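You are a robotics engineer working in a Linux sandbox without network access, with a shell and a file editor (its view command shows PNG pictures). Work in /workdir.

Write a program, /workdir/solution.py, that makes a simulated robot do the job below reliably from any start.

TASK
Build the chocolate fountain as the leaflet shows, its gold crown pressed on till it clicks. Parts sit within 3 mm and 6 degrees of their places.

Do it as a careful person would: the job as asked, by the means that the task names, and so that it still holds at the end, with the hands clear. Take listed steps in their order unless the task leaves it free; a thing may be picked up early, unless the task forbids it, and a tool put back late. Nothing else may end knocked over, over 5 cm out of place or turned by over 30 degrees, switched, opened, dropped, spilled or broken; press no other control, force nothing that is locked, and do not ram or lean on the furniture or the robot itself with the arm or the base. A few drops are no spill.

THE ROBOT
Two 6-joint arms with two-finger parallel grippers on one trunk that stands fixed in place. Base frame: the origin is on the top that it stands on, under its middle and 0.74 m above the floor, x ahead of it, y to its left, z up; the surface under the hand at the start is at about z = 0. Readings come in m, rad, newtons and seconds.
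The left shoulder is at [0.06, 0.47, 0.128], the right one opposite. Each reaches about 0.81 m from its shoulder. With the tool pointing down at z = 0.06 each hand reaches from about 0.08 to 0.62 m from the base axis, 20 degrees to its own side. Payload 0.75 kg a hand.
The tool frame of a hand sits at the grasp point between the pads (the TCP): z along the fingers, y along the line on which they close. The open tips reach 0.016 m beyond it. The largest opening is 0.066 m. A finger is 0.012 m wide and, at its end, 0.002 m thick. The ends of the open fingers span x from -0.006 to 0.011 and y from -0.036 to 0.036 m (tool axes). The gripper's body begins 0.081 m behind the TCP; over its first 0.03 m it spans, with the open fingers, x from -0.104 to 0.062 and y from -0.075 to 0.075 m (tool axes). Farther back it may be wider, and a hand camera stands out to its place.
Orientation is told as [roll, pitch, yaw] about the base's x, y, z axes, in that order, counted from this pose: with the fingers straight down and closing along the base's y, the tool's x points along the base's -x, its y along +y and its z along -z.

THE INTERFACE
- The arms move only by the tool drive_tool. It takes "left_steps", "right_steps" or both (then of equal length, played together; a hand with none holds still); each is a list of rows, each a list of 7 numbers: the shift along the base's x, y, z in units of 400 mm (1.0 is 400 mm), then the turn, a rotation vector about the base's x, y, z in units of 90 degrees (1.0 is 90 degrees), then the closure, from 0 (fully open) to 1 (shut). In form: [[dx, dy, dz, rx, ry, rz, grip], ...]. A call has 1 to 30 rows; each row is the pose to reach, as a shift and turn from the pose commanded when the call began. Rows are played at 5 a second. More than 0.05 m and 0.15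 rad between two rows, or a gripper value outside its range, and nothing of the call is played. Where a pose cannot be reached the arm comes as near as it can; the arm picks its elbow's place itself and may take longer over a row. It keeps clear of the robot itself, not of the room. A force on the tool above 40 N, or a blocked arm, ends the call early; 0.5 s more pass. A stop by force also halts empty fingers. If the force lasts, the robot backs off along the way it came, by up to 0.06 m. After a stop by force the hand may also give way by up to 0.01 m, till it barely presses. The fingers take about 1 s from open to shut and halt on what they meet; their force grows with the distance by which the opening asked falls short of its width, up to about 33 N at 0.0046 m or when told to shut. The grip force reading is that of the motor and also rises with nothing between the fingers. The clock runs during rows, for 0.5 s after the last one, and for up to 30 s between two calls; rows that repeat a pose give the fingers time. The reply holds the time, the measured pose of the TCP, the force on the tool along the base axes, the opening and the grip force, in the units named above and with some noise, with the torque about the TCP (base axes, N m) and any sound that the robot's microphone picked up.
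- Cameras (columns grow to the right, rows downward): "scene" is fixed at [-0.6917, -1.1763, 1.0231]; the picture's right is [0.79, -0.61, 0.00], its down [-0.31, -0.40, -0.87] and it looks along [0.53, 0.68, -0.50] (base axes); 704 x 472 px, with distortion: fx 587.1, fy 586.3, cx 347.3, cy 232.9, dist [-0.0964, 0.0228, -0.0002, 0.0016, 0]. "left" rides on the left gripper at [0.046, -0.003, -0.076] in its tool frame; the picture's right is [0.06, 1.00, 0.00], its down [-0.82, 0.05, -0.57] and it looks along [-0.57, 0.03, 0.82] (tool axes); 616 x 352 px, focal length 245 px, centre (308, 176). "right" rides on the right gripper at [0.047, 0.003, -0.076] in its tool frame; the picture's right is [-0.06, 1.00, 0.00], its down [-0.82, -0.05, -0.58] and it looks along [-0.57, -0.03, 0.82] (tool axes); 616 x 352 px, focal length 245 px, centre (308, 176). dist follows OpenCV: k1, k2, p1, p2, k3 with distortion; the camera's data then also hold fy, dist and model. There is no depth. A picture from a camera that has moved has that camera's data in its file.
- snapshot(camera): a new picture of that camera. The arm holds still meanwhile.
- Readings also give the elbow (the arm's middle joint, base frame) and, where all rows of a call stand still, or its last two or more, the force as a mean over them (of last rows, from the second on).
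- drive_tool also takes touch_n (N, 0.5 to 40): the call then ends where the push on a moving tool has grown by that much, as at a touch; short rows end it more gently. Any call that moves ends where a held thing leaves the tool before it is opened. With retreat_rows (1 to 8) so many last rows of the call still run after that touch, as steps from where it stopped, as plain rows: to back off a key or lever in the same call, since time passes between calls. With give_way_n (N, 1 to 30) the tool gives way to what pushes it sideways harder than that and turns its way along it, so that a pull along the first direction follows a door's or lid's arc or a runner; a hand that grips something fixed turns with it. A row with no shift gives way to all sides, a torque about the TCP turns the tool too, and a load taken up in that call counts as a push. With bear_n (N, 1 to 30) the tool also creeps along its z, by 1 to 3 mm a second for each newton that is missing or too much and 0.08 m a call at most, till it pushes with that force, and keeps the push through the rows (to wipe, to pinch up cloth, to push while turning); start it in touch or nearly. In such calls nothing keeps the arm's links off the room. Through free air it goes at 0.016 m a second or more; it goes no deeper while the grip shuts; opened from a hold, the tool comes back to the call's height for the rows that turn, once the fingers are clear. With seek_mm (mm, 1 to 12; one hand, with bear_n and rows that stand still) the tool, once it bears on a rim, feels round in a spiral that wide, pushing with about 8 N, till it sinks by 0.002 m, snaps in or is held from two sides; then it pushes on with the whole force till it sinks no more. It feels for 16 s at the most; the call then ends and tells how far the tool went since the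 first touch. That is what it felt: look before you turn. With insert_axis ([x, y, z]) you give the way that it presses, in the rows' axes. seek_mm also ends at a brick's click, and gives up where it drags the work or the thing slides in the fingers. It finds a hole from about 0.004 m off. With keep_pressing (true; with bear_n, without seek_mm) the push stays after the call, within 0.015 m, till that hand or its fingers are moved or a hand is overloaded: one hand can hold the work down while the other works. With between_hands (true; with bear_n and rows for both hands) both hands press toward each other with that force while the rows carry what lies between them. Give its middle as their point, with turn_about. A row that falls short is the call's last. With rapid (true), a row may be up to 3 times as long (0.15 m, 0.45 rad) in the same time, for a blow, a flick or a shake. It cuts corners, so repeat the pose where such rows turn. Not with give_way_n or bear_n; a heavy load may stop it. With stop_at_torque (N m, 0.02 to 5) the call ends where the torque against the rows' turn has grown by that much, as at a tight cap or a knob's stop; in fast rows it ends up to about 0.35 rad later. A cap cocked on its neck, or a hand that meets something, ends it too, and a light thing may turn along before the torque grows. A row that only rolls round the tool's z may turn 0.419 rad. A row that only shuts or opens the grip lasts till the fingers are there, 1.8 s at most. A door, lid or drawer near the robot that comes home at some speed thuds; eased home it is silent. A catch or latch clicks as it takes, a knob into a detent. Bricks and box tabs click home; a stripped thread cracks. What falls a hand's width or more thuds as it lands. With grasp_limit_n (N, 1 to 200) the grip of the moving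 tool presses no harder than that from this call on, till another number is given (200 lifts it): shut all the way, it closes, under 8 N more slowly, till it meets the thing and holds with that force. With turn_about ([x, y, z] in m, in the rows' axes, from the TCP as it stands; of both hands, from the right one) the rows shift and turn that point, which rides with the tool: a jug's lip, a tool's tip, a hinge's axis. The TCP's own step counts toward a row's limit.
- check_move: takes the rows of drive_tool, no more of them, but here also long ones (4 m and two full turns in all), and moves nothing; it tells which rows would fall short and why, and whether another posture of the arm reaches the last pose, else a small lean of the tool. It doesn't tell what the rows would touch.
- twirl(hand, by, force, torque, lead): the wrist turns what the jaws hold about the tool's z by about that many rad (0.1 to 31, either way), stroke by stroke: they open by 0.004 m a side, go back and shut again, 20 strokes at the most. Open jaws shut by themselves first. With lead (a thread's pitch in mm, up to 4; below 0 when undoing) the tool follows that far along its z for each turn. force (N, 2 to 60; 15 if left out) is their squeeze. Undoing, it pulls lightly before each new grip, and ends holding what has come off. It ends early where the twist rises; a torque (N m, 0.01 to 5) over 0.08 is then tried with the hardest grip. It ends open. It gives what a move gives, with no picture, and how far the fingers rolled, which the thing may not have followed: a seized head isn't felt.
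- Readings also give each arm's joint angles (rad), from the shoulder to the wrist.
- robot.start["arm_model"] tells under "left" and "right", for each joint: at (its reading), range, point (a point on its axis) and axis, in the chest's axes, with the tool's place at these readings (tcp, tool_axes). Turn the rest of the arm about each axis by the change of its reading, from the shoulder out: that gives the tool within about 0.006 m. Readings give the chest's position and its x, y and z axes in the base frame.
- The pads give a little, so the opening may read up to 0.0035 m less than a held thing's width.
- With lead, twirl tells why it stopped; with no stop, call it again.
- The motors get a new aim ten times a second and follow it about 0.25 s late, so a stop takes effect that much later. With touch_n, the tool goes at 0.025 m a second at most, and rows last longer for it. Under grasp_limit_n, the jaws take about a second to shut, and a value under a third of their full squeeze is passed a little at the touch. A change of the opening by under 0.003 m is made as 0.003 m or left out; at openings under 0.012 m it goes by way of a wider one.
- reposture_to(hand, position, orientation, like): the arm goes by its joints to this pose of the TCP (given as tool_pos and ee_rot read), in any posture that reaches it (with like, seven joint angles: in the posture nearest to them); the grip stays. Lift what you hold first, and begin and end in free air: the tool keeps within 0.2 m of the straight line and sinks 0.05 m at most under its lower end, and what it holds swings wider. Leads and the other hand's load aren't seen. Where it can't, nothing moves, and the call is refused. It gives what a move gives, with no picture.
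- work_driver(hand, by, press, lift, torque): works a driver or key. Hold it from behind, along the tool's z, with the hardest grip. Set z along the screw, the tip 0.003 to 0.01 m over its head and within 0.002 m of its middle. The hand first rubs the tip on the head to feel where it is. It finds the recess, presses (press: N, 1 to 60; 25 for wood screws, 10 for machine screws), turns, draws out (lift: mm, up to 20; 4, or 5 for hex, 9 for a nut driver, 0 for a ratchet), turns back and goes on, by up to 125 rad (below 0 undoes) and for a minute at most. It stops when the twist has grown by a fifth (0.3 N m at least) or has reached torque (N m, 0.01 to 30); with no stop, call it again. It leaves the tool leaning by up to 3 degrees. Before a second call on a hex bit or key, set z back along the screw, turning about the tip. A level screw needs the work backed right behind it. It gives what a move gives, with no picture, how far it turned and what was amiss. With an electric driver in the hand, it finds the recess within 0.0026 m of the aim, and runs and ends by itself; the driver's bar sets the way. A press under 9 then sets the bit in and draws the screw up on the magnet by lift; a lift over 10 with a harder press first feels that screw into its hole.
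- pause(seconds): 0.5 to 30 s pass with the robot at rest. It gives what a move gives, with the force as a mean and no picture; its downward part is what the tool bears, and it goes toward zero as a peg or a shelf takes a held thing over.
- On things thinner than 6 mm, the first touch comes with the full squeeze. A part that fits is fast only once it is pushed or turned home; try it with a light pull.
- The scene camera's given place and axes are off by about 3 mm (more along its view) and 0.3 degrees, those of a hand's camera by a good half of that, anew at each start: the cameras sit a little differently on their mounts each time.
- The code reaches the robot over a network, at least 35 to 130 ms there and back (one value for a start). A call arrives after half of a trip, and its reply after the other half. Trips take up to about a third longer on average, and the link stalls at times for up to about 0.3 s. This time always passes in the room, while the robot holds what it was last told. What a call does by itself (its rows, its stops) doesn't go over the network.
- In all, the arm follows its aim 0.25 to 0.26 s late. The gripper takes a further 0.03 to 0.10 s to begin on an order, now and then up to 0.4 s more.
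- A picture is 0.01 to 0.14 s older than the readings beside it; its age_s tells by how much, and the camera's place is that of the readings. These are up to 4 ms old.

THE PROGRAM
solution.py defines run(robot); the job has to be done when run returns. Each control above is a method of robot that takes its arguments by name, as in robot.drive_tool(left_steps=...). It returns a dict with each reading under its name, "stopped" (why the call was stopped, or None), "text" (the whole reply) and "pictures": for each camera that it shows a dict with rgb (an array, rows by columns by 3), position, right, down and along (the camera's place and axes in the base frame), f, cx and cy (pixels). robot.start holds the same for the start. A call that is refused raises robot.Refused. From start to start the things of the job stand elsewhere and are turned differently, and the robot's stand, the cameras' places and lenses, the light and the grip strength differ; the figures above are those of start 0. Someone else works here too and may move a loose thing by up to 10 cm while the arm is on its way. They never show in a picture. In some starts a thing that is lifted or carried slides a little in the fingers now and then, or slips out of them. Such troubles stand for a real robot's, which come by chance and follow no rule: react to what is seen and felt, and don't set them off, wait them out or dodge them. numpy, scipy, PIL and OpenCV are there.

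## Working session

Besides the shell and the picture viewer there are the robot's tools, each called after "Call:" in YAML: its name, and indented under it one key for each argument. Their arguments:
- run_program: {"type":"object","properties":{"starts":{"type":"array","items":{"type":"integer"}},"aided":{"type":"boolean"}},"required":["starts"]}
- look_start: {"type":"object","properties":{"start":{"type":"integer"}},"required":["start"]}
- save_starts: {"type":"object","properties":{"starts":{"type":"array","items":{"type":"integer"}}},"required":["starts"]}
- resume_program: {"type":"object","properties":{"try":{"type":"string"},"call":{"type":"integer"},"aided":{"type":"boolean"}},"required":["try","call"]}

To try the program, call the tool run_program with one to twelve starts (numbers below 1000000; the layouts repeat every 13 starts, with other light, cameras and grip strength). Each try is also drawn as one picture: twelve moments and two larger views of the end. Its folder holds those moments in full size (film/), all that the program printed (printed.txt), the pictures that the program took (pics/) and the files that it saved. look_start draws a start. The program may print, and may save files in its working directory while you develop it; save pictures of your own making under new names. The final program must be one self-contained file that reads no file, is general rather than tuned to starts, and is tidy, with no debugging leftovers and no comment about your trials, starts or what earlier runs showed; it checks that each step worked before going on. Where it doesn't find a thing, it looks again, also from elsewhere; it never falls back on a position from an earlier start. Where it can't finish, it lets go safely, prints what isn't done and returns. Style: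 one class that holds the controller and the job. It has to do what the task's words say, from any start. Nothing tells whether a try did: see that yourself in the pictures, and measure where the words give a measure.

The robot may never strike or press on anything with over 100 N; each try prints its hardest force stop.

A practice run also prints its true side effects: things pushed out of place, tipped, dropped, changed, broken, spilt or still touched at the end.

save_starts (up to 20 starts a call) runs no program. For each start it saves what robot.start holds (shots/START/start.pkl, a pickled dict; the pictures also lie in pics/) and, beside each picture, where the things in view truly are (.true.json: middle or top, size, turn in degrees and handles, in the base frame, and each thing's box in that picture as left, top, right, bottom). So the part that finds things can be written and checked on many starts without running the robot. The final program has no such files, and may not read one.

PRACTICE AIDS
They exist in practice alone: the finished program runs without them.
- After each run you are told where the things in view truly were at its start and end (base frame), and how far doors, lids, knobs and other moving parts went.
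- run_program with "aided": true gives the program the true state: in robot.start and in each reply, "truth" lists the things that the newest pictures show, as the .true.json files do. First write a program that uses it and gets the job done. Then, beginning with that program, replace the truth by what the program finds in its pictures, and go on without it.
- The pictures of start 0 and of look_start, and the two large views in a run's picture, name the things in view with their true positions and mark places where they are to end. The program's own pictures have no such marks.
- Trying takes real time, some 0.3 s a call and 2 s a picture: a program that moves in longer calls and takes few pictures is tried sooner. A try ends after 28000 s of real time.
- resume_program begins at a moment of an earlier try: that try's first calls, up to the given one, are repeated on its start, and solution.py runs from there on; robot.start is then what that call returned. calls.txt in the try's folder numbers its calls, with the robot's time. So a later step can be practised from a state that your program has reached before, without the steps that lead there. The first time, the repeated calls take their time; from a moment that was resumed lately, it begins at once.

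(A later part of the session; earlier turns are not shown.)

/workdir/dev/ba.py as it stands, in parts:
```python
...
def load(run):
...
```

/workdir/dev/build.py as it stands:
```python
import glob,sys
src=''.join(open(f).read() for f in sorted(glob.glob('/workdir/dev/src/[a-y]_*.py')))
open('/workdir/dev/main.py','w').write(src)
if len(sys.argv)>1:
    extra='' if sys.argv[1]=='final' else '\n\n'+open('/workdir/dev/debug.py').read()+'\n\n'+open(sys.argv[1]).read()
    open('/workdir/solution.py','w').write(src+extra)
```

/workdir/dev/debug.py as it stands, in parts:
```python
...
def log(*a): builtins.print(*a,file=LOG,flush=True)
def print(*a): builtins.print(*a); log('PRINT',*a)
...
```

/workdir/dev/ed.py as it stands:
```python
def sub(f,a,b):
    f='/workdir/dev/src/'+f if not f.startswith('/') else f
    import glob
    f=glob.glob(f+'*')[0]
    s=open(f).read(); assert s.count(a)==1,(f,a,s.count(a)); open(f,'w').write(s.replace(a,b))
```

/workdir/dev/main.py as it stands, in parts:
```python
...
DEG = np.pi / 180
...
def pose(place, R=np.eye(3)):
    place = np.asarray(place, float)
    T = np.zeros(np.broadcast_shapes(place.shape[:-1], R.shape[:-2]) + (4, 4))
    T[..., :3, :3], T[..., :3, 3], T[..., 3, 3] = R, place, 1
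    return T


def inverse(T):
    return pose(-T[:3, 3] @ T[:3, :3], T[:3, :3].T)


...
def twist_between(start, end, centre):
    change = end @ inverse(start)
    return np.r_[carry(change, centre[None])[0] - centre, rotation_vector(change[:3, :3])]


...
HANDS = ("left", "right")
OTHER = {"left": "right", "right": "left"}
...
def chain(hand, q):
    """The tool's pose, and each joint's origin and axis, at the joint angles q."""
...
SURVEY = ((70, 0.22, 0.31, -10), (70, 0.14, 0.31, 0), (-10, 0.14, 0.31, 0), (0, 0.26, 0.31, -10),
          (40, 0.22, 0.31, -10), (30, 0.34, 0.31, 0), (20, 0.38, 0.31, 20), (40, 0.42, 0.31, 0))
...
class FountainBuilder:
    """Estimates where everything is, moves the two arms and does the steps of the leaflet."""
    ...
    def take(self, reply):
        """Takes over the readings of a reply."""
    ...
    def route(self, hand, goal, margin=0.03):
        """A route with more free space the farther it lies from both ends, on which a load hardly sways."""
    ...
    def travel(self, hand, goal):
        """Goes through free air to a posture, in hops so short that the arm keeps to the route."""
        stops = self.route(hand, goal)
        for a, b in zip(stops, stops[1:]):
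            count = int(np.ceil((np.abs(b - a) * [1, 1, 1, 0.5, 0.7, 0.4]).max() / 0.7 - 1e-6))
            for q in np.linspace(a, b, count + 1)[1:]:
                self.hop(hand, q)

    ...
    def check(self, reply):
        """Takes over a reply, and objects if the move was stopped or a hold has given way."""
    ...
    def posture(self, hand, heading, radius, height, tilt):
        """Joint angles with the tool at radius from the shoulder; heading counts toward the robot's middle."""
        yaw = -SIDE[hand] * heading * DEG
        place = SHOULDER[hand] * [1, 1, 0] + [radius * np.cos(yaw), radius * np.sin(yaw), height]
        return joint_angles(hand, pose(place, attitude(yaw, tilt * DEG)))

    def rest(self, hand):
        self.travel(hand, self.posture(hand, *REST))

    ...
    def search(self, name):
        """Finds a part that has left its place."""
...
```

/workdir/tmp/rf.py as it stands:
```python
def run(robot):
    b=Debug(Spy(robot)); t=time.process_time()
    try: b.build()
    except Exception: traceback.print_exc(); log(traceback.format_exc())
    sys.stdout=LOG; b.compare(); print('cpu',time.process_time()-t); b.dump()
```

```bash
cd /workdir && cat > tmp/lag.py <<'E'
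import sys,pickle,glob
sys.path.insert(0,'dev')
from main import *
np.set_printoptions(precision=1,suppress=True,linewidth=200)
for d in sys.argv[1:]:
    V=pickle.load(open(d+'/views.pkl','rb'))
    mount=pickle.loads(V[0]['state'])['mount']
    out=[]
    for v in V:
        p=v['pic']; h=v['hand']
        C=pose(p['position'],Rotation.from_matrix(np.array([p[k] for k in ('right','down','along')]).T).as_matrix())
        M=chain(h,v['motors'][h])[0]@mount[h]
        tw=twist_between(M,C,M[:3,3])
        out.append((v['n'],np.linalg.norm(tw[:3])*1e3,np.linalg.norm(tw[3:])/DEG,p['age_s']))
    o=np.array(out)
    print(d,len(o),'pos pct',np.percentile(o[:,1],[25,50,75,90,99,100]),'rot pct',np.percentile(o[:,2],[25,50,75,90,99,100])*100)
    print('   ',[(int(n),round(a,1),round(b,2)) for n,a,b,_ in out if a>1.5])
print(V[0]['pic'])
E
python3 tmp/lag.py runs/049_start224 runs/045_start160 runs/049_start229 runs/049_start222; grep -n "snapshot" -r dev/*.py tmp/*.py 2>/dev/null | head -20
```

```text
runs/049_start224 288 pos pct [0.6 0.8 1.  1.2 1.8 3.2] rot pct [ 7.3  9.5 12.4 15.3 31.7 70.6]
    [(75, np.float64(1.5), np.float64(0.05)), (91, np.float64(1.5), np.float64(0.07)), (310, np.float64(1.6), np.float64(0.18)), (318, np.float64(1.7), np.float64(0.15)), (326, np.float64(3.2), np.float64(0.3)), (430, np.float64(2.0), np.float64(0.16)), (511, np.float64(2.3), np.float64(0.71))]
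runs/045_start160 271 pos pct [0.6 1.  1.3 1.5 1.9 2.5] rot pct [ 5.9  8.  10.  13.6 23.3 67.8]
    [(230, np.float64(2.5), np.float64(0.13)), (308, np.float64(1.6), np.float64(0.07)), (312, np.float64(1.8), np.float64(0.06)), (316, np.float64(1.5), np.float64(0.07)), (321, np.float64(1.5), np.float64(0.1)), (336, np.float64(1.8), np.float64(0.68)), (344, np.float64(1.5), np.float64(0.08)), (357, np.float64(1.6), np.float64(0.09)), (363, np.float64(1.6), np.float64(0.1)), (372, np.float64(1.5), np.float64(0.08)), (378, np.float64(1.9), np.float64(0.3)), (384, np.float64(1.8), np.float64(0.1)), (386, np.float64(1.8), np.float64(0.07)), (390, np.float64(1.8), np.float64(0.03)), (437, np.float64(1.5), np.float64(0.08)), (467, np.float64(1.6), np.float64(0.08)), (488, np.float64(1.6), np.float64(0.06)), (530, np.float64(1.7), np.float64(0.07)), (532, np.float64(1.6), np.float64(0.18)), (536, np.float64(1.8), np.float64(0.03)), (538, np.float64(1.6), np.float64(0.08)), (543, np.float64(1.6), np.float64(0.04)), (546, np.float64(1.6), np.float64(0.04)), (577, np.float64(1.6), np.float64(0.13)), (641, np.float64(2.1), np.float64(0.24))]
runs/049_start229 295 pos pct [0.4 0.5 0.7 1.  1.7 2.4] rot pct [ 6.2  9.1 13.3 17.7 42.2 46.7]
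    [(51, np.float64(1.7), np.float64(0.19)), (233, np.float64(1.7), np.float64(0.34)), (262, np.float64(2.4), np.float64(0.44)), (419, np.float64(2.1), np.float64(0.33))]
runs/049_start222 307 pos pct [0.5 0.7 1.  1.2 1.9 3.1] rot pct [ 6.4  8.5 10.6 13.8 34.6 55. ]
    [(92, np.float64(2.5), np.float64(0.36)), (294, np.float64(3.1), np.float64(0.15)), (372, np.float64(1.6), np.float64(0.11)), (394, np.float64(1.8), np.float64(0.36)), (521, np.float64(1.9), np.float64(0.14)), (660, np.float64(1.9), np.float64(0.33))]
{'position': array([0.1, 0.3, 0.4]), 'right': array([0.9, 0.4, 0. ]), 'down': array([ 0.4, -0.8,  0.4]), 'along': array([ 0.2, -0.4, -0.9]), 'f': 245.1, 'cx': 308.0, 'cy': 176.0, 'age_s': 0.017}
dev/base.py:31:        r=s.robot.snapshot(camera=cam)
dev/debug.py:23:            if k=='snapshot': s.pic=r['pictures'][kw['camera']]
dev/final_v1.py:755:        view = develop(self.listen(self.robot.snapshot(camera=hand))["pictures"][hand])
dev/final_v2.py:756:        view = develop(self.listen(self.robot.snapshot(camera=hand))["pictures"][hand])
dev/final_v5.py:815:        view = develop(self.listen(self.robot.snapshot(camera=hand))["pictures"][hand])
dev/kin.py:87:        r=s.robot.snapshot(camera=cam); s.truth(r)
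dev/main.py:815:        view = develop(self.listen(self.robot.snapshot(camera=hand))["pictures"][hand])
dev/sba.py:27:    """sets: list of (builder, [(view,[names], things-snapshot or None)])"""
tmp/pic.py:4:    snaps=[int(c[0]) for c in calls if c[3]=='snapshot']
```

```bash
cd /workdir && cat > tmp/rq.py <<'E'
def run(robot):
    b=FountainBuilder(robot)
    np.set_printoptions(precision=2,suppress=True,linewidth=200)
    def tool(h): return chain(h,b.motors[h])[0]
    first=True
    for hand in HANDS:
        b.rest(OTHER[hand])
        for heading,*others in SURVEY:
            b.travel(hand,b.posture(hand,heading,*others))
            T0=tool(hand)
            r=robot.snapshot(camera=hand)
            if first: builtins.print(list(r.keys()),repr(r['text'])[:900]); first=False
            p=r['pictures'][hand]
            C=pose(p['position'],Rotation.from_matrix(np.array([p[k] for k in ('right','down','along')]).T).as_matrix())@inverse(b.mount[hand])
            out=[twist_between(T0,C,T0[:3,3])]
            for _ in range(2):
                b.take(robot.pause(seconds=0.5)); out.append(twist_between(T0,tool(hand),T0[:3,3]))
            builtins.print(hand,*[f'{t[:3]*1e3}{t[3:]/DEG} |' for t in out])
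E
python3 dev/build.py tmp/rq.py
```

```text
(no output)
```

Call:
run_program:
  starts: [224]
  aided: true

```text
start 224: the program ran to its end; ended at 72 s after 73 calls; force stops 0; side effects: none; picture: runs/050_start224/film.png
truly, at the start (base frame, m): fountain basin middle [0.292, 0.222, 0.018], turned 93.0 degrees; auger middle [0.123, 0.263, 0.093], turned -81.0 degrees; fountain column middle [0.375, 0.506, 0.078], turned -112.0 degrees; large fountain tier middle [0.229, -0.192, 0.017], turned -88.0 degrees; medium fountain tier middle [0.22, -0.38, 0.016], turned 48.0 degrees; small fountain tier middle [0.387, -0.178, 0.014], turned 56.0 degrees; auger guide middle [0.517, -0.28, 0.017], turned -113.0 degrees; fountain crown middle [0.481, -0.403, 0.013], turned 120.0 degrees; fountain base middle [0.275, 0.0, 0.058], turned -90.0 degrees; fountain leaflet middle [0.533, 0.239, 0.133], turned -88.0 degrees; auger holder middle [0.123, 0.263, 0.017], turned -81.0 degrees
truly, at the end (base frame, m): fountain basin middle [0.292, 0.222, 0.018], turned 93.0 degrees; auger middle [0.123, 0.263, 0.093], turned -81.0 degrees; fountain column middle [0.375, 0.506, 0.078], turned -112.0 degrees; large fountain tier middle [0.229, -0.192, 0.017], turned -88.0 degrees; medium fountain tier middle [0.22, -0.38, 0.016], turned 48.0 degrees; small fountain tier middle [0.387, -0.178, 0.014], turned 56.0 degrees; auger guide middle [0.517, -0.28, 0.017], turned -113.0 degrees; fountain crown middle [0.481, -0.403, 0.013], turned 120.0 degrees; fountain base middle [0.275, 0.0, 0.058], turned -90.0 degrees; rose bush middle [0.23, 0.61, 0.033], turned -90.0 degrees; podium middle [0.305, 0.61, 0.023], turned -90.0 degrees; rose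 bush middle [0.165, 0.61, 0.033], turned -90.0 degrees; auger holder middle [0.123, 0.263, 0.017], turned -81.0 degrees; fountain leaflet middle [0.533, 0.239, 0.133], turned -88.0 degrees; parts holder middle [0.238, 0.67, 0.009], turned -90.0 degrees; red racehorse middle [0.26, 0.715, 0.038], turned -90.0 degrees
['stopped', 'text', 'taken', 'truth', 'pictures'] 'taken'
left [-0.95  0.41 -0.41][ 0.13  0.07 -0.1 ] | [-0.7  1.  -0.7][ 0.21  0.08 -0.23] | [-0.8  1.2 -0.8][ 0.21  0.08 -0.23] |
left [-0.81  0.9  -0.08][-0.15 -0.15  0.02] | [-0.3  0.4 -0.4][-0.18 -0.19 -0.  ] | [-0.3  0.4 -0.6][-0.18 -0.19 -0.  ] |
left [0.23 0.13 0.07][-0.07 -0.06  0.14] | [-0.2  0.6  0. ][-0.06 -0.01  0.23] | [-0.2  0.7 -0.1][-0.04 -0.12  0.23] |
left [ 0.52 -0.44  0.03][ 0.01  0.   -0.06] | [ 0.8 -0.1  0.6][-0.    0.   -0.11] | [ 0.9 -0.2  0.8][-0.    0.   -0.11] |
left [-0.73 -0.36 -0.3 ][ 0.06  0.04 -0.05] | [-0.7  0.1 -0.6][ 0.07  0.09 -0.11] | [-0.8  0.2 -0.7][ 0.15  0.18 -0.11] |
left [ 1.64 -0.17  0.37][-0.15 -0.13  0.25] | [2.8 0.1 0.6][-0.31 -0.08  0.34] | [3.  0.1 0.7][-0.37 -0.18  0.34] |
left [0.18 0.05 0.31][-0.03 -0.    0.08] | [ 0.2  0.3 -0.1][0.   0.   0.11] | [ 0.1  0.4 -0.2][-0.    0.    0.11] |
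left [-0.31 -0.19  0.08][-0.01  0.07  0.05] | [ 0.1 -0.3  0.3][-0. -0. -0.] | [ 0.1 -0.4  0.4][-0. -0. -0.] |
right [-1.01  0.05 -0.49][-0.05  0.06  0.08] | [-0.3  0.3  0.2][-0.    0.    0.06] | [-0.3  0.4  0.4][-0.    0.    0.06] |
right [-1.11 -0.28 -0.42][-0.05  0.02  0.13] | [ 0.4 -0.4 -0.5][ 0.05 -0.02 -0.11] | [ 0.4 -0.3 -0.7][ 0.   -0.   -0.11] |
right [ 0.14 -0.23 -0.19][-0.01  0.04  0.03] | [-0.2 -0.1  0. ][0. 0. 0.] | [-0.3 -0.1 -0.1][-0.11  0.02  0.  ] |
right [ 0.66  0.09 -0.23][0.01 0.08 0.08] | [0.9 0.  0.2][0.   0.   0.11] | [1.  0.1 0.4][0.   0.   0.11] |
right [-1.13  0.18 -0.41][0.   0.07 0.18] | [-0.8  0.2 -0.2][-0.    0.    0.23] | [-0.9  0.1 -0.3][-0.07  0.09  0.23] |
right [ 0.8   0.64 -0.21][ 0.01 -0.03  0.03] | [1.7 0.6 0.1][ 0.09 -0.15  0.  ] | [2.  0.6 0.3][ 0.09 -0.15 -0.11] |
right [ 0.1  -0.41 -0.07][ 0.   -0.17  0.03] | [ 0.6 -1.  -0.2][-0.02 -0.25 -0.04] | [ 0.5 -1.1 -0.3][-0.02 -0.25 -0.04] |
right [-0.45  0.44  0.12][-0.07  0.01  0.02] | [-0.1  0.4  0.3][-0.  0.  0.] | [-0.1  0.5  0.5][-0.  0.  0.] |
```

```bash
cd /workdir && python3 - <<'E'
import sys; sys.path.insert(0,'dev')
from ed import sub
sub('f_','''        """Goes through free air to a posture, in hops so short that the arm keeps to the route."""''','''        """Goes through free air to a posture, in hops so short that the arm keeps to the route.

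        The arm creeps on for a moment after a hop, so it is read again once it is at rest.
        """''')
sub('f_','''                self.hop(hand, q)

    def hop''','''                self.hop(hand, q)
        self.check(self.robot.pause(seconds=0.5))

    def hop''')
E
grep -n -E "MOVED|PRINT|RECOVER" runs/049_start224/log.txt | head; n=$(grep -n PRINT runs/049_start222/log.txt | head -1 | cut -d: -f1); sed -n "$((n-150)),$((n+3))p" runs/049_start222/log.txt | grep -v -E "fit .* left auger" | cut -c1-210
```

```text
1095:   MOVED 382 medium fountain tier [0.22, -0.38, 0.016] [0.242, -0.439, 0.016] 0
1099:PRINT Trouble with the medium tier: the medium tier is not where it was
1100:RECOVER 383 medium tier
1935:PRINT The fountain is built and its crown has clicked.
1948:PRINT cpu 260.66767555800004
    fit 132 left basin+0 n0 sc 0.52 sur 0.0 [ 0.   0.2 -0.2] [-0.1 -0.  -0. ]
    fit 132 left basin+0 n0 sc 0.52 sur 0.2 [ 0.   0.2 -0.2] [-0.1 -0.  -0. ]
    fit 132 left basin+0 n0 sc 0.52 sur 0.0 [ 0.   0.2 -0.2] [-0.1 -0.  -0. ]
    fit 132 left basin+0 n0 sc 0.51 sur 2.8 [-0.3  7.5 -3.4] [-0.1 -0.  -0. ]
    fit 132 left basin+0 n0 sc 0.47 sur 10.8 [-0.5 14.7 -6.7] [-0.1 -0.  -0. ]
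    fit 132 left basin+0 n0 sc 0.09 sur 3.3 [ 0.3 -3.8 -3.7] [8.5 0.5 0.2]
    fit 132 left basin+0 n0 sc 0.17 sur 25.4 [-0.8 -2.1 25.1] [2.4 0.1 0.1]
    fit 132 left basin+0 n0 sc 0.17 sur 19.9 [-1.   4.9 21.8] [2.3 0.1 0.1]
    fit 132 left basin+0 n0 sc 0.07 sur 5.1 [ 0.2  1.6 -2.9] [12.5  0.7  0.7]
    fit 132 left basin+0 n0 sc 0.50 sur 5.4 [ 0. -0. -1.] [13.9  0.7  0.5]
    fit 132 left basin+0 n0 sc 0.49 sur 5.7 [-0.3  7.3 -0.8] [-14.1  -0.7  -0.6]
    fit 132 left basin+0 none
    fit 133 right base+0 n0 sc 0.78 sur 2.5 [-0.   0.4 -0. ] [ 0.3 -0.1 -0.1]
    fit 133 right basin+0 n0 sc 0.69 sur 1.8 [ 0.  -0.5 -0.1] [-0.   0.1  0.2]
  OBS 133 | h 5.8 aside 0.37 0.68 turn [1.6 1.3]
  drive 134 left cmd [-0.  -0.  -6.8] [0. 0. 0.] got [-0.2  0.2 -5.4] [-0.3 -0.2  0.2] gap 30.2 F [ 1.8 -3.6  3.2]  | h 0.4 aside 0.43 0.63 turn [1.9 1.5]
    fit 135 left basin+0 n0 sc 0.45 sur 1.8 [-0.  -0.3  0.1] [0.8 0.  0.1]
    fit 135 left basin+0 n0 sc 0.46 sur 0.0 [-0.  -0.3  0.1] [0.9 0.  0.1]
    fit 135 left basin+0 n0 sc 0.45 sur 1.8 [-0.  -0.3  0.1] [0.8 0.  0.1]
    fit 135 left basin+0 n0 sc 0.46 sur 0.0 [-0.  -0.3  0.1] [0.9 0.  0.1]
    fit 135 left basin+0 n0 sc 0.45 sur 2.6 [-0.3  7.  -3. ] [0.9 0.  0.1]
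    fit 135 left basin+0 n0 sc 0.41 sur 10.5 [-0.6 14.4 -6.2] [0.9 0.1 0.1]
    fit 135 left basin+0 n0 sc 0.09 sur 3.8 [ 0.3 -3.8 -2.6] [ 9.   0.8 -0.2]
    fit 135 left basin+0 n0 sc 0.13 sur 25.1 [-0.5 -2.9 25. ] [3.2 0.1 0. ]
    fit 135 left basin+0 n0 sc 0.15 sur 19.8 [-0.8  4.2 21.8] [3.2 0.1 0. ]
    fit 135 left basin+0 n0 sc 0.11 sur 3.5 [-0.3  6.6 -3.7] [5.1 0.1 0. ]
    fit 135 left basin+0 n0 sc 0.43 sur 6.1 [-0.  -1.2  0.9] [14.8  0.8  0.6]
    fit 135 left basin+0 n0 sc 0.44 sur 4.9 [-0.3  5.3  0.2] [-13.1  -0.7  -0.5]
    fit 135 left basin+0 none
    fit 136 right base+0 n0 sc 0.74 sur 0.2 [0.1 0.  0.1] [-0.   0.  -0.1]
    fit 136 right basin+0 n0 sc 0.63 sur 21.6 [ 0.   0.3 -0. ] [0.1 0.2 1.5]
  OBS 136 | h 0.6 aside 0.76 0.14 turn [0.8 0.7]
  drive 137 left cmd [-0.  -0.  -1.6] [0. 0. 0.] got [ 0.1  0.  -1.8] [0.1 0.1 0.1] gap 30.2 F [-0.4  1.8  6.4]  | h -1.2 aside 0.69 0.08 turn [0.7 0.6]
    fit 138 left basin+0 n0 sc 0.46 sur 3.0 [-0.  -0.4  0.4] [1.  0.  0.1]
    fit 138 left basin+0 n0 sc 0.48 sur 0.0 [-0.  -0.4  0.4] [1.  0.1 0.1]
    fit 138 left basin+0 n0 sc 0.46 sur 3.0 [-0.  -0.4  0.4] [1.  0.  0.1]
    fit 138 left basin+0 n0 sc 0.48 sur 0.0 [-0.  -0.4  0.4] [1.  0.1 0.1]
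    fit 138 left basin+0 n0 sc 0.42 sur 2.5 [-0.3  6.6 -2.4] [1.6 0.1 0.1]
    fit 138 left basin+0 n0 sc 0.38 sur 10.1 [-0.6 14.2 -5.8] [1.5 0.1 0.1]
    fit 138 left basin+0 n0 sc 0.07 sur 3.8 [ 0.2 -4.  -3.6] [9.3 0.6 0.2]
    fit 138 left basin+0 n0 sc 0.11 sur 23.4 [-0.1 -3.9 23.2] [ 2.7 -0.  -0.2]
    fit 138 left basin+0 n0 sc 0.14 sur 14.8 [-0.7  3.4 18.7] [1.3 0.  0. ]
    fit 138 left basin+0 n0 sc 0.10 sur 2.6 [-0.2  6.1 -1.6] [5.1 0.8 0.1]
    fit 138 left basin+0 n0 sc 0.27 sur 5.0 [ 0.  -0.8  0.3] [13.2  0.7  0.5]
    fit 138 left basin+0 n0 sc 0.41 sur 4.3 [-0.3  5.1  0.6] [-12.4  -0.6  -0.5]
    fit 138 left basin+0 none
    fit 139 right base+0 n0 sc 0.72 sur 0.1 [0.  0.  0.1] [-0.   0.  -0.1]
    fit 139 right basin+0 n0 sc 0.62 sur 18.7 [ 0.   1.9 -0.4] [ 0.  -0.1 -0.1]
  OBS 139 | h -0.5 aside 0.80 -0.23 turn [ 0. -0.]
  drive 140 left cmd [0. 0. 0.] [0. 0. 0.] got [-0.2  0.1 -1.1] [-0.  -0.  -0.1] gap 45.4 F [-3.   6.3  0.4]  
  drive 141 left cmd [-21.5  28.7  60.1] [0. 0. 0.] got [-18.7  26.3  43.2] [1.3 1.  0.1] gap 45.4 F [  8.1 -13.2  -0.4]  
  drive 142 left cmd [-2.9  2.4 17. ] [-1.3 -1.  -0.1] got [-3.6  1.4 18.1] [-1.1 -1.  -0.1] gap 45.4 F [  7.9 -12.4  -0.6]  
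    fit 143 left base+0 none
    fit 143 left basin+0 n0 sc 0.57 sur 0.4 [0.  0.7 0.1] [-0.   0.   0.1]
    fit 143 left basin+0 n0 sc 0.57 sur 0.1 [0.  0.7 0.1] [-0.   0.   0.1]
    fit 144 right base+0 n0 sc 0.73 sur 0.5 [0.  0.2 0. ] [-0.  -0.  -0.2]
    fit 144 right basin+0 n0 sc 0.70 sur 0.5 [ 0.2  0.2 -0.5] [ 0.  -0.  -0.1]
    fit 144 right basin+0 n0 sc 0.70 sur 0.1 [ 0.2  0.2 -0.5] [ 0.1 -0.  -0.1]
MARK added basin call 144 t=289.5
   ! 145 check_move None ['every row is in reach']
PLAN auger left tilt 42 yaw -98 w 26 direct True q [ -15.9  -24.2  147.8   38.8   79.  -129. ]
  drive 146 left cmd [0. 0. 0.] [0. 0. 0.] got [-0.2  0.4  0.1] [ 0.1 -0.  -0.1] gap 52.4 F [  7.  -10.8  -0.2]  
    fit 151 left holder+0 n0 sc 0.72 sur 0.8 [0.2 0.3 1.1] [ 0.4 -0.1 -0.2]
    fit 151 left holder+0 n0 sc 0.72 sur 0.1 [0.2 0.1 0.9] [-0.2 -0.1 -0.1]
    guess auger on holder 1 views 1 poses -> True [224.8 386.7  20. ] yaw -90
  drive 154 left cmd [-0.8 -4.7 -0.5] [0. 0. 0.] got [-1.5 -4.3 -1.1] [-0.9  0.6  0. ] gap 52.4 F [3.4 4.9 4.3]  
    guess auger on holder 1 views 1 poses -> True [224.5 386.9  19.6] yaw -83
  drive 156 left cmd [ -2.7 -31.  -33.1] [1.5 0.1 0.3] got [ -2.8 -31.3 -34.5] [1.3 0.8 0.8] gap 52.4 F [8.5 4.7 2.7]  
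    guess auger on holder 1 views 1 poses -> True [224.6 386.8  19.6] yaw -81
  drive 158 left cmd [ -1.9 -15.3 -18.2] [-0. -0. -0.] got [ -1.5 -15.5 -16.2] [ 0.2 -0.5 -0. ] gap 52.4 F [3.7 3.7 4.1]  
    guess auger on holder 1 views 1 poses -> True [224.7 386.8  20.1] yaw -83
  drive 160 left cmd [-1.4 -5.7 -9. ] [-0. -0. -0.] got [-1.5 -5.7 -8.5] [ 0.1 -0.3  0.2] gap 52.4 F [-1.2  1.5  5.1]  
  drive 161 left cmd [-0.3 -3.3 -4.2] [-0.  0. -0.] got [-0.4 -4.  -3.9] [ 0.1  0.2 -0.4] gap 52.4 F [-0.7  1.3  5.6]  
  drive 162 left cmd [-0.2 -1.2 -2.6] [-0. -0. -0.] got [ 0.  -0.8 -2.3] [0.  0.1 0.3] gap 52.4 F [1.4 1.4 6.5]  
  drive 163 left cmd [0. 0. 0.] [0. 0. 0.] got [-0.6 -0.4 -0.4] [-0.   0.1  0. ] gap 24.5 F [2.2 2.9 6.7]  
   MOVED 165 auger holder [0.219, 0.389, 0.017] [0.215, 0.388, 0.017] 0
  drive 165 left cmd [ 0. -0.  8.] [0. 0. 0.] got [-2.2 -1.1  2.3] [-0.2  1.1  0.3] gap 24.5 F [  1.    1.7 -10.1]  
  drive 166 left cmd [ 2.2  1.1 13.7] [ 0. -0. -0.] got [ 2.3  0.5 13.2] [-0.1  0.2 -0.2] gap 24.5 F [ 1.7  0.  -8.9]  
  drive 167 left cmd [-0.1  0.6  8.4] [ 0. -0. -0.] got [-1.1 -0.1  8.4] [-0.  -0.  -0.2] gap 24.5 F [ 1.1 -1.5 -8.8]  
  drive 168 left cmd [ 1.   0.6 35.6] [ 0. -0.  0.] got [ 2.6  1.3 35.9] [-0.1 -0.  -0.3] gap 24.5 F [ 2.  -1.3 -7.7]  
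MARK picked auger call 169 t=323.1
    fit 179 right base+0 n0 sc 0.63 sur 17.2 [-2.  -1.2 -2.5] [ 0.5 -0.   0. ]
    fit 179 right auger+0 n0 sc 0.66 sur 1.9 [ 0.7  0.3 -0.9] [ 0.1 -0.5 -0.7]
  OBS 179 | h 53.8 aside 2.08 -3.25 turn [0.5 0.1] yaw -33.6
  drive 180 left cmd [  2.1  -3.7 -12.3] [0.5 0.1 1.6] got [  2.7  -1.8 -11.8] [0.9 0.1 1.9] gap 24.5 F [-6.  10.  -2.2]  | h 42.1 aside -0.39 -2.87 turn [-0.4  0. ] yaw -31.7
  drive 181 left cmd [-0.4 -2.6 -8.7] [-0.  0. -0.] got [ 0.1 -4.5 -3.4] [-0.6 -0.3  0.1] gap 24.5 F [ 2.1 -2.1  5.2]  | h 38.6 aside -1.07 2.63 turn [0.2 0.4] yaw -31.6
  drive 182 left cmd [-1.   2.4 -7.7] [ 0.  0. -0.] got [ -1.2   1.4 -12.3] [ 0.4  0.2 -0.1] gap 24.5 F [ 2.8 -4.7  5.8]  | h 26.4 aside 0.46 0.69 turn [-0.2  0.2] yaw -31.8
    fit 184 right base+0 n0 sc 0.61 sur 22.6 [ 1.8  1.2 -0.4] [-0.1  0.3  0.1]
    fit 184 right auger+0 n0 sc 0.65 sur 5.9 [ 1.3 -0.1 -0.1] [ 0.2 -0.2 -0.7]
  OBS 184 | h 26.1 aside 1.08 0.01 turn [-0.2  0.1] yaw -32.5
  drive 185 left cmd [ 1.   0.  -3.9] [-0.  0.  0.] got [ 0.   0.1 -3. ] [ 0. -0.  0.] gap 24.5 F [ 2.3 -5.3  4.8]  | h 23.1 aside 1.04 -0.12 turn [-0.2  0.1] yaw -32.5
  drive 186 left cmd [ 0.9 -0.1 -3. ] [-0.  0.  0.] got [ 0.3 -0.3 -1.1] [-0.2 -0.1 -0.1] gap 24.5 F [ 1.9 -3.   5.8]  | h 22.0 aside 0.56 0.49 turn [-0.   0.2] yaw -32.6
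  drive 187 left cmd [ 0.3  0.3 -2.7] [-0.  0.  0.] got [ 0.3  0.4 -2.5] [ 0. -0.  0.] gap 24.5 F [ 0.7 -3.7  5. ]  | h 19.5 aside 0.23 0.06 turn [-0.   0.2] yaw -32.6
    fit 189 right base+0 n0 sc 0.69 sur 1.9 [ 0.5  0.1 -0.5] [0.1 0.1 0. ]
    fit 189 right auger+0 n0 sc 0.62 sur 3.3 [ 0.3 -0.7 -0.2] [ 0.2 -0.5 -0.4]
  OBS 189 | h 18.9 aside 0.30 0.21 turn [0.1 0.2] yaw -33.3
  drive 190 left cmd [ 0.2  0.1 -1.8] [0. 0. 0.] got [ 0.7  0.  -0.9] [-0.1 -0.1  0. ] gap 24.5 F [ 1.3 -3.2  5.2]  | h 18.0 aside -0.61 0.27 turn [0.1 0.3] yaw -33.2
  drive 191 left cmd [-0.4  0.2 -1.5] [0. 0. 0.] got [-0.2  0.9 -2.2] [ 0.1  0.1 -0. ] gap 24.5 F [ 2.4 -2.8  4.7]  | h 15.8 aside -0.29 -0.76 turn [0.  0.3] yaw -33.3
    fit 193 right base+0 n0 sc 0.69 sur 0.3 [-0.   0.2 -0.1] [ 0.  0. -0.]
    fit 193 right auger+0 n0 sc 0.70 sur 1.1 [-0.3 -0.2  0. ] [ 0.  -0.2 -0.6]
  OBS 193 | h 15.6 aside -0.52 -0.48 turn [0.1 0.4] yaw -33.7
  drive 194 left cmd [-0.3 -0.3 -1. ] [0. 0. 0.] got [ 0.3  0.1 -0.8] [0.  0.  0.2] gap 24.5 F [ 1.  -0.7  4.7]  | h 14.8 aside -0.82 -0.60 turn [0.1 0.4] yaw -33.5
  drive 195 left cmd [-0.5 -0.4 -1. ] [0. 0. 0.] got [ 0.2 -0.3 -0.3] [-0. -0.  0.] gap 24.5 F [ 0.5 -3.6  5. ]  | h 14.5 aside -1.11 -0.25 turn [0.2 0.4] yaw -33.5
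  drive 196 left cmd [-0.7 -0.1 -1. ] [0. 0. 0.] got [-0.1  0.2 -2. ] [0.1 0.1 0.2] gap 24.5 F [ 3.1 -3.5  5.3]  | h 12.5 aside -0.88 -0.60 turn [0.1 0.3] yaw -33.3
    fit 198 right base+0 n0 sc 0.68 sur 0.6 [-0.1  0.3 -0.3] [-0.1  0.   0. ]
    fit 198 right auger+0 n0 sc 0.64 sur 0.4 [ 0.1  0.2 -0.1] [-0.  -0.1 -0.4]
  OBS 198 | h 12.6 aside -0.77 -0.72 turn [0.1 0.3] yaw -33.7
  drive 199 left cmd [-0.2 -0.2 -6. ] [0. 0. 0.] got [ 0.2 -1.6 -2.3] [-0.6 -0.6 -0.2] gap 24.5 F [ 4.9 -7.5 12. ]  | h 10.2 aside -1.87 1.85 turn [0.6 0.8] yaw -33.9
    fit 201 right base+0 n0 sc 0.67 sur 0.8 [-0.2 -0.1 -0.3] [0.1 0.  0.1]
    fit 201 right auger+0 n0 sc 0.66 sur 1.9 [-0.1  0.5 -0. ] [ 0.1 -0.3 -0.5]
  OBS 201 | h 10.6 aside 0.40 -0.33 turn [-0.9 -0.8] yaw -33.9
  drive 202 left cmd [ 0.6 -0.5 -3. ] [0. 0. 0.] got [ 0.3 -0.3 -0. ] [-0.1 -0.2 -0. ] gap 24.5 F [ 4.2 -6.4 11.8]  | h 10.6 aside -0.25 0.17 turn [-0.7 -0.6] yaw -33.9
    fit 204 right base+0 n0 sc 0.67 sur 1.1 [ 0.1 -0.2 -0.2] [0.  0.1 0. ]
    fit 204 right auger+0 n0 sc 0.64 sur 0.6 [ 0.2  0.1 -0.2] [ 0.1 -0.3 -0.3]
  OBS 204 | h 10.7 aside 0.36 -0.36 turn [-1.  -0.9] yaw -34.1
   ! 205 drive_tool None ['the left tool went since the first touch: [-0.0005, 0.0011, -0.0015]']
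  drive 205 left cmd [0. 0. 0.] [0. 0. 0.] got [-0.6  1.1 -1.2] [-0.7 -0.3 -1.6] gap 23.9 F [-2.8  5.6  6.5] SEEK | h 9.5 aside 0.38 -0.43 turn [-0.4 -0.6] yaw -35.8
    fit 207 right base+0 n0 sc 0.69 sur 0.9 [-0.  -0.2 -0.2] [-0.  0.  0.]
    fit 207 right auger+0 n0 sc 0.64 sur 1.3 [-0.1 -0.3  0.3] [ 0.1 -0.4 -0.5]
  OBS 207 | h 11.0 aside 0.57 -0.51 turn [ 0.2 -0.1] yaw -36.3
PRINT Trouble with the auger: the auger does not go onto the base
RECOVER 207 auger
  drive 209 left cmd [ 0.  -0.  37.1] [0. 0. 0.] got [-1.   1.8 15. ] [2.2 1.5 0.9] gap 23.8 F [-6.1 10.2 -6.4]  | h 26.3 aside 3.92 -5.60 turn [-1.9 -1.6] yaw -35.4
  drive 210 left cmd [ 1.  -1.8 22.1] [-2.2 -1.5 -0.9] got [ 0.8 -4.9 10.7] [-1.3 -0.5 -1.1] gap 23.8 F [-0.9  1.3 -3.9]  | h 36.8 aside 2.15 1.20 turn [-0.6 -1. ] yaw -36.5
```

```bash
cd /workdir && python3 dev/build.py tmp/rf.py && python3 dev/lint.py
```

```text
undefined set()
unused top {'run'}
unknown attr set() unused {'__init__', 'build'}
long [] lines 1785
```

Call:
run_program:
  starts: [219,220,222,224,229,231,232,233]
  aided: true

```text
start 219: the program ran to its end; ended at 1034 s after 786 calls; force stops 0; side effects: none; picture: runs/051_start219/film.png
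truly, at the start (base frame, m): fountain basin middle [0.355, 0.214, 0.018], turned -169.0 degrees; auger middle [0.211, 0.394, 0.093], turned -109.0 degrees; fountain column middle [0.421, 0.372, 0.078], turned -99.0 degrees; large fountain tier middle [0.371, -0.245, 0.017], turned -85.0 degrees; medium fountain tier middle [0.399, -0.457, 0.016], turned 7.0 degrees; small fountain tier middle [0.573, -0.225, 0.014], turned -158.0 degrees; auger guide middle [0.134, -0.223, 0.017], turned -58.0 degrees; fountain crown middle [0.529, -0.105, 0.013], turned -172.0 degrees; fountain base middle [0.375, 0.0, 0.058], turned -90.0 degrees; fountain leaflet middle [0.617, 0.227, 0.133], turned -94.0 degrees; auger holder middle [0.211, 0.394, 0.017], turned -109.0 degrees
truly, at the end (base frame, m): fountain basin middle [0.376, 0.0, 0.088], turned 134.0 degrees; fountain column middle [0.375, 0.0, 0.152], turned 178.0 degrees; large fountain tier middle [0.375, 0.0, 0.129], turned -132.0 degrees; medium fountain tier middle [0.375, 0.0, 0.166], turned 151.0 degrees; small fountain tier middle [0.375, 0.0, 0.199], turned -89.0 degrees; auger guide middle [0.375, 0.0, 0.243], turned -3.0 degrees; fountain crown middle [0.375, 0.0, 0.232], turned 168.0 degrees; auger holder middle [0.208, 0.393, 0.017], turned -109.0 degrees; rose bush middle [0.265, 0.61, 0.033], turned -90.0 degrees; rose bush middle [0.33, 0.61, 0.033], turned -90.0 degrees; podium middle [0.405, 0.61, 0.023], turned -90.0 degrees; parts holder middle [0.338, 0.67, 0.009], turned -90.0 degrees; blue racehorse middle [0.26, 0.715, 0.038], turned -90.0 degrees; purple racehorse middle [0.31, 0.715, 0.038], turned -90.0 degrees; red racehorse middle [0.36, 0.715, 0.038], turned -90.0 degrees
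Trouble with the large tier: the large tier is not on its seat
The fountain is built and its crown has clicked.

start 220: the program ran to its end; ended at 904 s after 922 calls; force stops 0; side effects: none; picture: runs/051_start220/film.png
truly, at the start (base frame, m): fountain basin middle [0.206, 0.284, 0.018], turned 14.0 degrees; auger middle [0.301, 0.483, 0.093], turned -95.0 degrees; fountain column middle [0.398, 0.372, 0.078], turned -65.0 degrees; large fountain tier middle [0.255, -0.143, 0.017], turned -77.0 degrees; medium fountain tier middle [0.549, -0.395, 0.016], turned 27.0 degrees; small fountain tier middle [0.43, -0.149, 0.014], turned 75.0 degrees; auger guide middle [0.168, -0.381, 0.017], turned -130.0 degrees; fountain crown middle [0.318, -0.291, 0.013], turned 130.0 degrees; fountain base middle [0.325, 0.05, 0.058], turned -90.0 degrees; fountain leaflet middle [0.555, 0.272, 0.133], turned -90.0 degrees; auger holder middle [0.301, 0.483, 0.017], turned -95.0 degrees
truly, at the end (base frame, m): fountain basin middle [0.326, 0.05, 0.088], turned -13.0 degrees; fountain column middle [0.326, 0.05, 0.152], turned -158.0 degrees; large fountain tier middle [0.326, 0.05, 0.129], turned -142.0 degrees; medium fountain tier middle [0.326, 0.05, 0.166], turned 162.0 degrees; small fountain tier middle [0.326, 0.05, 0.199], turned 23.0 degrees; auger guide middle [0.326, 0.05, 0.243], turned -11.0 degrees; fountain crown middle [0.326, 0.05, 0.232], turned -102.0 degrees; auger holder middle [0.297, 0.481, 0.017], turned -95.0 degrees; fountain leaflet middle [0.555, 0.272, 0.133], turned -90.0 degrees; rose bush middle [0.28, 0.66, 0.033], turned -90.0 degrees; podium middle [0.355, 0.66, 0.023], turned -90.0 degrees
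Trouble with the guide: the guide cannot be put on as it is held
The fountain is built and its crown has clicked.

start 222: the program ran to its end; ended at 992 s after 767 calls; force stops 0; side effects: none; picture: runs/051_start222/film.png
truly, at the start (base frame, m): fountain basin middle [0.217, 0.223, 0.018], turned -105.0 degrees; auger middle [0.219, 0.389, 0.093], turned -93.0 degrees; fountain column middle [0.409, 0.449, 0.078], turned 158.0 degrees; large fountain tier middle [0.234, -0.208, 0.017], turned 36.0 degrees; medium fountain tier middle [0.312, -0.419, 0.016], turned 34.0 degrees; small fountain tier middle [0.451, -0.156, 0.014], turned -176.0 degrees; auger guide middle [0.475, -0.484, 0.017], turned -7.0 degrees; fountain crown middle [0.485, -0.307, 0.013], turned -177.0 degrees; fountain base middle [0.375, 0.0, 0.058], turned -90.0 degrees; fountain leaflet middle [0.624, 0.157, 0.133], turned -92.0 degrees; auger holder middle [0.219, 0.389, 0.017], turned -93.0 degrees
truly, at the end (base frame, m): fountain basin middle [0.374, 0.0, 0.088], turned -143.0 degrees; fountain column middle [0.374, 0.001, 0.152], turned 60.0 degrees; large fountain tier middle [0.374, 0.0, 0.129], turned -45.0 degrees; medium fountain tier middle [0.374, 0.0, 0.166], turned -17.0 degrees; small fountain tier middle [0.375, 0.001, 0.199], turned 131.0 degrees; auger guide middle [0.374, 0.001, 0.243], turned 151.0 degrees; fountain crown middle [0.374, 0.001, 0.232], turned -60.0 degrees; auger holder middle [0.215, 0.388, 0.017], turned -92.0 degrees; rose bush middle [0.265, 0.61, 0.033], turned -90.0 degrees; rose bush middle [0.33, 0.61, 0.033], turned -90.0 degrees; podium middle [0.405, 0.61, 0.023], turned -90.0 degrees; parts holder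 middle [0.338, 0.67, 0.009], turned -90.0 degrees; purple racehorse middle [0.31, 0.715, 0.038], turned -90.0 degrees; red racehorse middle [0.36, 0.715, 0.038], turned -90.0 degrees
The fountain is built and its crown has clicked.

start 224: the program ran to its end; ended at 996 s after 811 calls; force stops 0; side effects: none; picture: runs/051_start224/film.png
truly, at the start (base frame, m): fountain basin middle [0.292, 0.222, 0.018], turned 93.0 degrees; auger middle [0.123, 0.263, 0.093], turned -81.0 degrees; fountain column middle [0.375, 0.506, 0.078], turned -112.0 degrees; large fountain tier middle [0.229, -0.192, 0.017], turned -88.0 degrees; medium fountain tier middle [0.22, -0.38, 0.016], turned 48.0 degrees; small fountain tier middle [0.387, -0.178, 0.014], turned 56.0 degrees; auger guide middle [0.517, -0.28, 0.017], turned -113.0 degrees; fountain crown middle [0.481, -0.403, 0.013], turned 120.0 degrees; fountain base middle [0.275, 0.0, 0.058], turned -90.0 degrees; fountain leaflet middle [0.533, 0.239, 0.133], turned -88.0 degrees; auger holder middle [0.123, 0.263, 0.017], turned -81.0 degrees
truly, at the end (base frame, m): fountain basin middle [0.275, -0.001, 0.088], turned 119.0 degrees; fountain column middle [0.275, 0.0, 0.152], turned 129.0 degrees; large fountain tier middle [0.275, 0.0, 0.129], turned -163.0 degrees; medium fountain tier middle [0.275, 0.0, 0.166], turned 61.0 degrees; small fountain tier middle [0.275, 0.0, 0.199], turned 38.0 degrees; auger guide middle [0.275, 0.0, 0.243], turned -100.0 degrees; fountain crown middle [0.275, 0.0, 0.232], turned 142.0 degrees; rose bush middle [0.23, 0.61, 0.033], turned -90.0 degrees; podium middle [0.305, 0.61, 0.023], turned -90.0 degrees; rose bush middle [0.165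, 0.61, 0.033], turned -90.0 degrees; auger holder middle [0.123, 0.266, 0.017], turned -81.0 degrees; fountain leaflet middle [0.533, 0.239, 0.133], turned -88.0 degrees; parts holder middle [0.238, 0.67, 0.009], turned -90.0 degrees; red racehorse middle [0.26, 0.715, 0.038], turned -90.0 degrees; yellow racehorse middle [0.31, 0.715, 0.038], turned -90.0 degrees; purple racehorse middle [0.21, 0.715, 0.038], turned -90.0 degrees
Trouble with the medium tier: the medium tier is not where it was
The fountain is built and its crown has clicked.

start 229: the program ran to its end; ended at 949 s after 834 calls; force stops 0; side effects: none; picture: runs/051_start229/film.png
truly, at the start (base frame, m): fountain basin middle [0.242, 0.292, 0.018], turned -74.0 degrees; auger middle [0.341, 0.49, 0.093], turned -101.0 degrees; fountain column middle [0.412, 0.324, 0.078], turned 123.0 degrees; large fountain tier middle [0.192, -0.179, 0.017], turned 177.0 degrees; medium fountain tier middle [0.293, -0.391, 0.016], turned -43.0 degrees; small fountain tier middle [0.507, -0.102, 0.014], turned -141.0 degrees; auger guide middle [0.347, -0.12, 0.017], turned -127.0 degrees; fountain crown middle [0.533, -0.28, 0.013], turned 76.0 degrees; fountain base middle [0.325, 0.05, 0.058], turned -90.0 degrees; fountain leaflet middle [0.577, 0.23, 0.133], turned -92.0 degrees; auger holder middle [0.341, 0.49, 0.017], turned -101.0 degrees
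truly, at the end (base frame, m): fountain basin middle [0.326, 0.05, 0.088], turned -46.0 degrees; fountain column middle [0.325, 0.049, 0.152], turned 43.0 degrees; large fountain tier middle [0.325, 0.049, 0.129], turned -164.0 degrees; medium fountain tier middle [0.325, 0.049, 0.166], turned 65.0 degrees; small fountain tier middle [0.325, 0.049, 0.199], turned -165.0 degrees; auger guide middle [0.325, 0.049, 0.243], turned 163.0 degrees; fountain crown middle [0.325, 0.049, 0.232], turned -173.0 degrees; auger holder middle [0.339, 0.49, 0.017], turned -102.0 degrees; rose bush middle [0.28, 0.66, 0.033], turned -90.0 degrees; rose bush middle [0.215, 0.66, 0.033], turned -90.0 degrees; podium middle [0.355, 0.66, 0.023], turned -90.0 degrees; fountain leaflet middle [0.577, 0.23, 0.133], turned -92.0 degrees
Trouble with the medium tier: the medium tier is not where it was
The fountain is built and its crown has clicked.

start 231: the program ran to its end; ended at 842 s after 762 calls; force stops 0; side effects: none; picture: runs/051_start231/film.png
truly, at the start (base frame, m): fountain basin middle [0.359, 0.203, 0.018], turned 78.0 degrees; auger middle [0.257, 0.406, 0.093], turned -91.0 degrees; fountain column middle [0.388, 0.39, 0.078], turned -84.0 degrees; large fountain tier middle [0.179, -0.115, 0.017], turned -48.0 degrees; medium fountain tier middle [0.218, -0.321, 0.016], turned 30.0 degrees; small fountain tier middle [0.399, -0.215, 0.014], turned 3.0 degrees; auger guide middle [0.323, -0.501, 0.017], turned 93.0 degrees; fountain crown middle [0.544, -0.377, 0.013], turned -30.0 degrees; fountain base middle [0.375, 0.0, 0.058], turned -90.0 degrees; fountain leaflet middle [0.627, 0.219, 0.133], turned -88.0 degrees; auger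 holder middle [0.257, 0.406, 0.017], turned -91.0 degrees
truly, at the end (base frame, m): fountain basin middle [0.375, 0.0, 0.088], turned 26.0 degrees; fountain column middle [0.374, 0.0, 0.152], turned 174.0 degrees; large fountain tier middle [0.374, 0.0, 0.129], turned -114.0 degrees; medium fountain tier middle [0.374, 0.0, 0.166], turned 110.0 degrees; small fountain tier middle [0.374, 0.0, 0.199], turned -56.0 degrees; auger guide middle [0.374, -0.001, 0.243], turned -132.0 degrees; fountain crown middle [0.374, 0.0, 0.232], turned 90.0 degrees; auger holder middle [0.253, 0.405, 0.017], turned -91.0 degrees; rose bush middle [0.265, 0.61, 0.033], turned -90.0 degrees; rose bush middle [0.33, 0.61, 0.033], turned -90.0 degrees; podium middle [0.405, 0.61, 0.023], turned -90.0 degrees; parts holder middle [0.338, 0.67, 0.009], turned -90.0 degrees; blue racehorse middle [0.26, 0.715, 0.038], turned -90.0 degrees; purple racehorse middle [0.31, 0.715, 0.038], turned -90.0 degrees; red racehorse middle [0.36, 0.715, 0.038], turned -90.0 degrees
The fountain is built and its crown has clicked.

start 232: the program ran to its end; ended at 882 s after 825 calls; force stops 0; side effects: none; picture: runs/051_start232/film.png
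truly, at the start (base frame, m): fountain basin middle [0.355, 0.214, 0.018], turned -169.0 degrees; auger middle [0.212, 0.394, 0.093], turned -109.0 degrees; fountain column middle [0.421, 0.372, 0.078], turned -99.0 degrees; large fountain tier middle [0.371, -0.245, 0.017], turned -85.0 degrees; medium fountain tier middle [0.399, -0.457, 0.016], turned 7.0 degrees; small fountain tier middle [0.573, -0.225, 0.014], turned -158.0 degrees; auger guide middle [0.134, -0.223, 0.017], turned -58.0 degrees; fountain crown middle [0.529, -0.105, 0.013], turned -172.0 degrees; fountain base middle [0.375, 0.0, 0.058], turned -90.0 degrees; fountain leaflet middle [0.617, 0.226, 0.133], turned -94.0 degrees; auger holder middle [0.212, 0.394, 0.017], turned -109.0 degrees
truly, at the end (base frame, m): fountain basin middle [0.374, 0.0, 0.088], turned 139.0 degrees; fountain column middle [0.375, 0.0, 0.152], turned 174.0 degrees; large fountain tier middle [0.374, 0.0, 0.129], turned -132.0 degrees; medium fountain tier middle [0.374, 0.0, 0.166], turned 152.0 degrees; small fountain tier middle [0.375, 0.0, 0.199], turned -86.0 degrees; auger guide middle [0.375, 0.0, 0.243], turned 5.0 degrees; fountain crown middle [0.375, 0.0, 0.232], turned 83.0 degrees; auger holder middle [0.211, 0.396, 0.017], turned -109.0 degrees
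Trouble with the crown: the crown cannot be put on as it is held
The fountain is built and its crown has clicked.

start 233: the program ran to its end; ended at 891 s after 912 calls; force stops 0; side effects: none; picture: runs/051_start233/film.png
truly, at the start (base frame, m): fountain basin middle [0.206, 0.284, 0.018], turned 14.0 degrees; auger middle [0.301, 0.483, 0.093], turned -95.0 degrees; fountain column middle [0.398, 0.372, 0.078], turned -65.0 degrees; large fountain tier middle [0.255, -0.143, 0.017], turned -77.0 degrees; medium fountain tier middle [0.549, -0.395, 0.016], turned 27.0 degrees; small fountain tier middle [0.43, -0.149, 0.014], turned 75.0 degrees; auger guide middle [0.168, -0.381, 0.017], turned -130.0 degrees; fountain crown middle [0.318, -0.291, 0.013], turned 130.0 degrees; fountain base middle [0.325, 0.05, 0.058], turned -90.0 degrees; fountain leaflet middle [0.555, 0.272, 0.133], turned -90.0 degrees; auger holder middle [0.301, 0.483, 0.017], turned -95.0 degrees
truly, at the end (base frame, m): fountain basin middle [0.326, 0.05, 0.088], turned -14.0 degrees; fountain column middle [0.326, 0.05, 0.152], turned -153.0 degrees; large fountain tier middle [0.326, 0.05, 0.129], turned -141.0 degrees; medium fountain tier middle [0.326, 0.05, 0.166], turned 162.0 degrees; small fountain tier middle [0.326, 0.05, 0.199], turned 31.0 degrees; auger guide middle [0.326, 0.05, 0.243], turned 139.0 degrees; fountain crown middle [0.326, 0.05, 0.232], turned -102.0 degrees; auger holder middle [0.299, 0.482, 0.017], turned -95.0 degrees; fountain leaflet middle [0.555, 0.272, 0.133], turned -90.0 degrees; podium middle [0.355, 0.66, 0.023], turned -90.0 degrees
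Trouble with the guide: the guide is not where it was
The fountain is built and its crown has clicked.
```

```bash
cd /workdir && python3 - <<'E'
import re,glob
import numpy as np
for d in sorted(glob.glob('runs/051_*')):
    L=open(d+'/log.txt').read().split('\n')
    out=[]; started=False
    for l in L:
        if 'MARK explored' in l: started=True
        m=re.match(r'\s+fit (\d+) (\w+) base\+0 n0 sc (\S+) sur (\S+) (.*)',l)
        if m and started: out.append((int(m[1]),float(m[3]),float(m[4]),m[5]))
    sc=np.array([o[1] for o in out]); su=np.array([o[2] for o in out])
    print(d,len(out),'min score %.2f'%sc.min(),'max sur %.0f'%su.max(),[ (o[0],o[1],o[2]) for o in out if o[1]<0.42 or o[2]>30])
    print('    ',[l.strip()[:110] for l in L if re.search('MOVED|PRINT T',l) and 'holder' not in l])
E
```

```text
runs/051_start219 100 min score 0.40 max sur 42 [(132, 0.69, 41.6), (741, 0.41, 0.9), (754, 0.4, 3.4), (758, 0.41, 3.3)]
     ['PRINT Trouble with the large tier: the large tier is not on its seat', 'PRINT The fountain is built and its crown has clicked.']
runs/051_start220 99 min score 0.47 max sur 24 []
     ['PRINT Trouble with the guide: the guide cannot be put on as it is held', 'PRINT The fountain is built and its crown has clicked.']
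runs/051_start222 99 min score 0.47 max sur 6 []
     ['PRINT The fountain is built and its crown has clicked.']
runs/051_start224 102 min score 0.51 max sur 32 [(384, 0.7, 32.0)]
     ['MOVED 440 medium fountain tier [0.22, -0.38, 0.016] [0.266, -0.452, 0.016] 0', 'PRINT Trouble with the medium tier: the medium tier is not where it was', 'PRINT The fountain is built and its crown has clicked.']
runs/051_start229 105 min score 0.53 max sur 5 []
     ['MOVED 450 medium fountain tier [0.293, -0.391, 0.016] [0.217, -0.378, 0.016] 0', 'PRINT Trouble with the medium tier: the medium tier is not where it was', 'PRINT The fountain is built and its crown has clicked.']
runs/051_start231 94 min score 0.54 max sur 4 []
     ['PRINT The fountain is built and its crown has clicked.']
runs/051_start232 104 min score 0.53 max sur 19 []
     ['PRINT Trouble with the crown: the crown cannot be put on as it is held', 'PRINT The fountain is built and its crown has clicked.']
runs/051_start233 98 min score 0.54 max sur 6 []
     ['MOVED 797 auger guide [0.168, -0.381, 0.017] [0.207, -0.439, 0.017] 0', 'PRINT Trouble with the guide: the guide is not where it was', 'PRINT The fountain is built and its crown has clicked.']
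```

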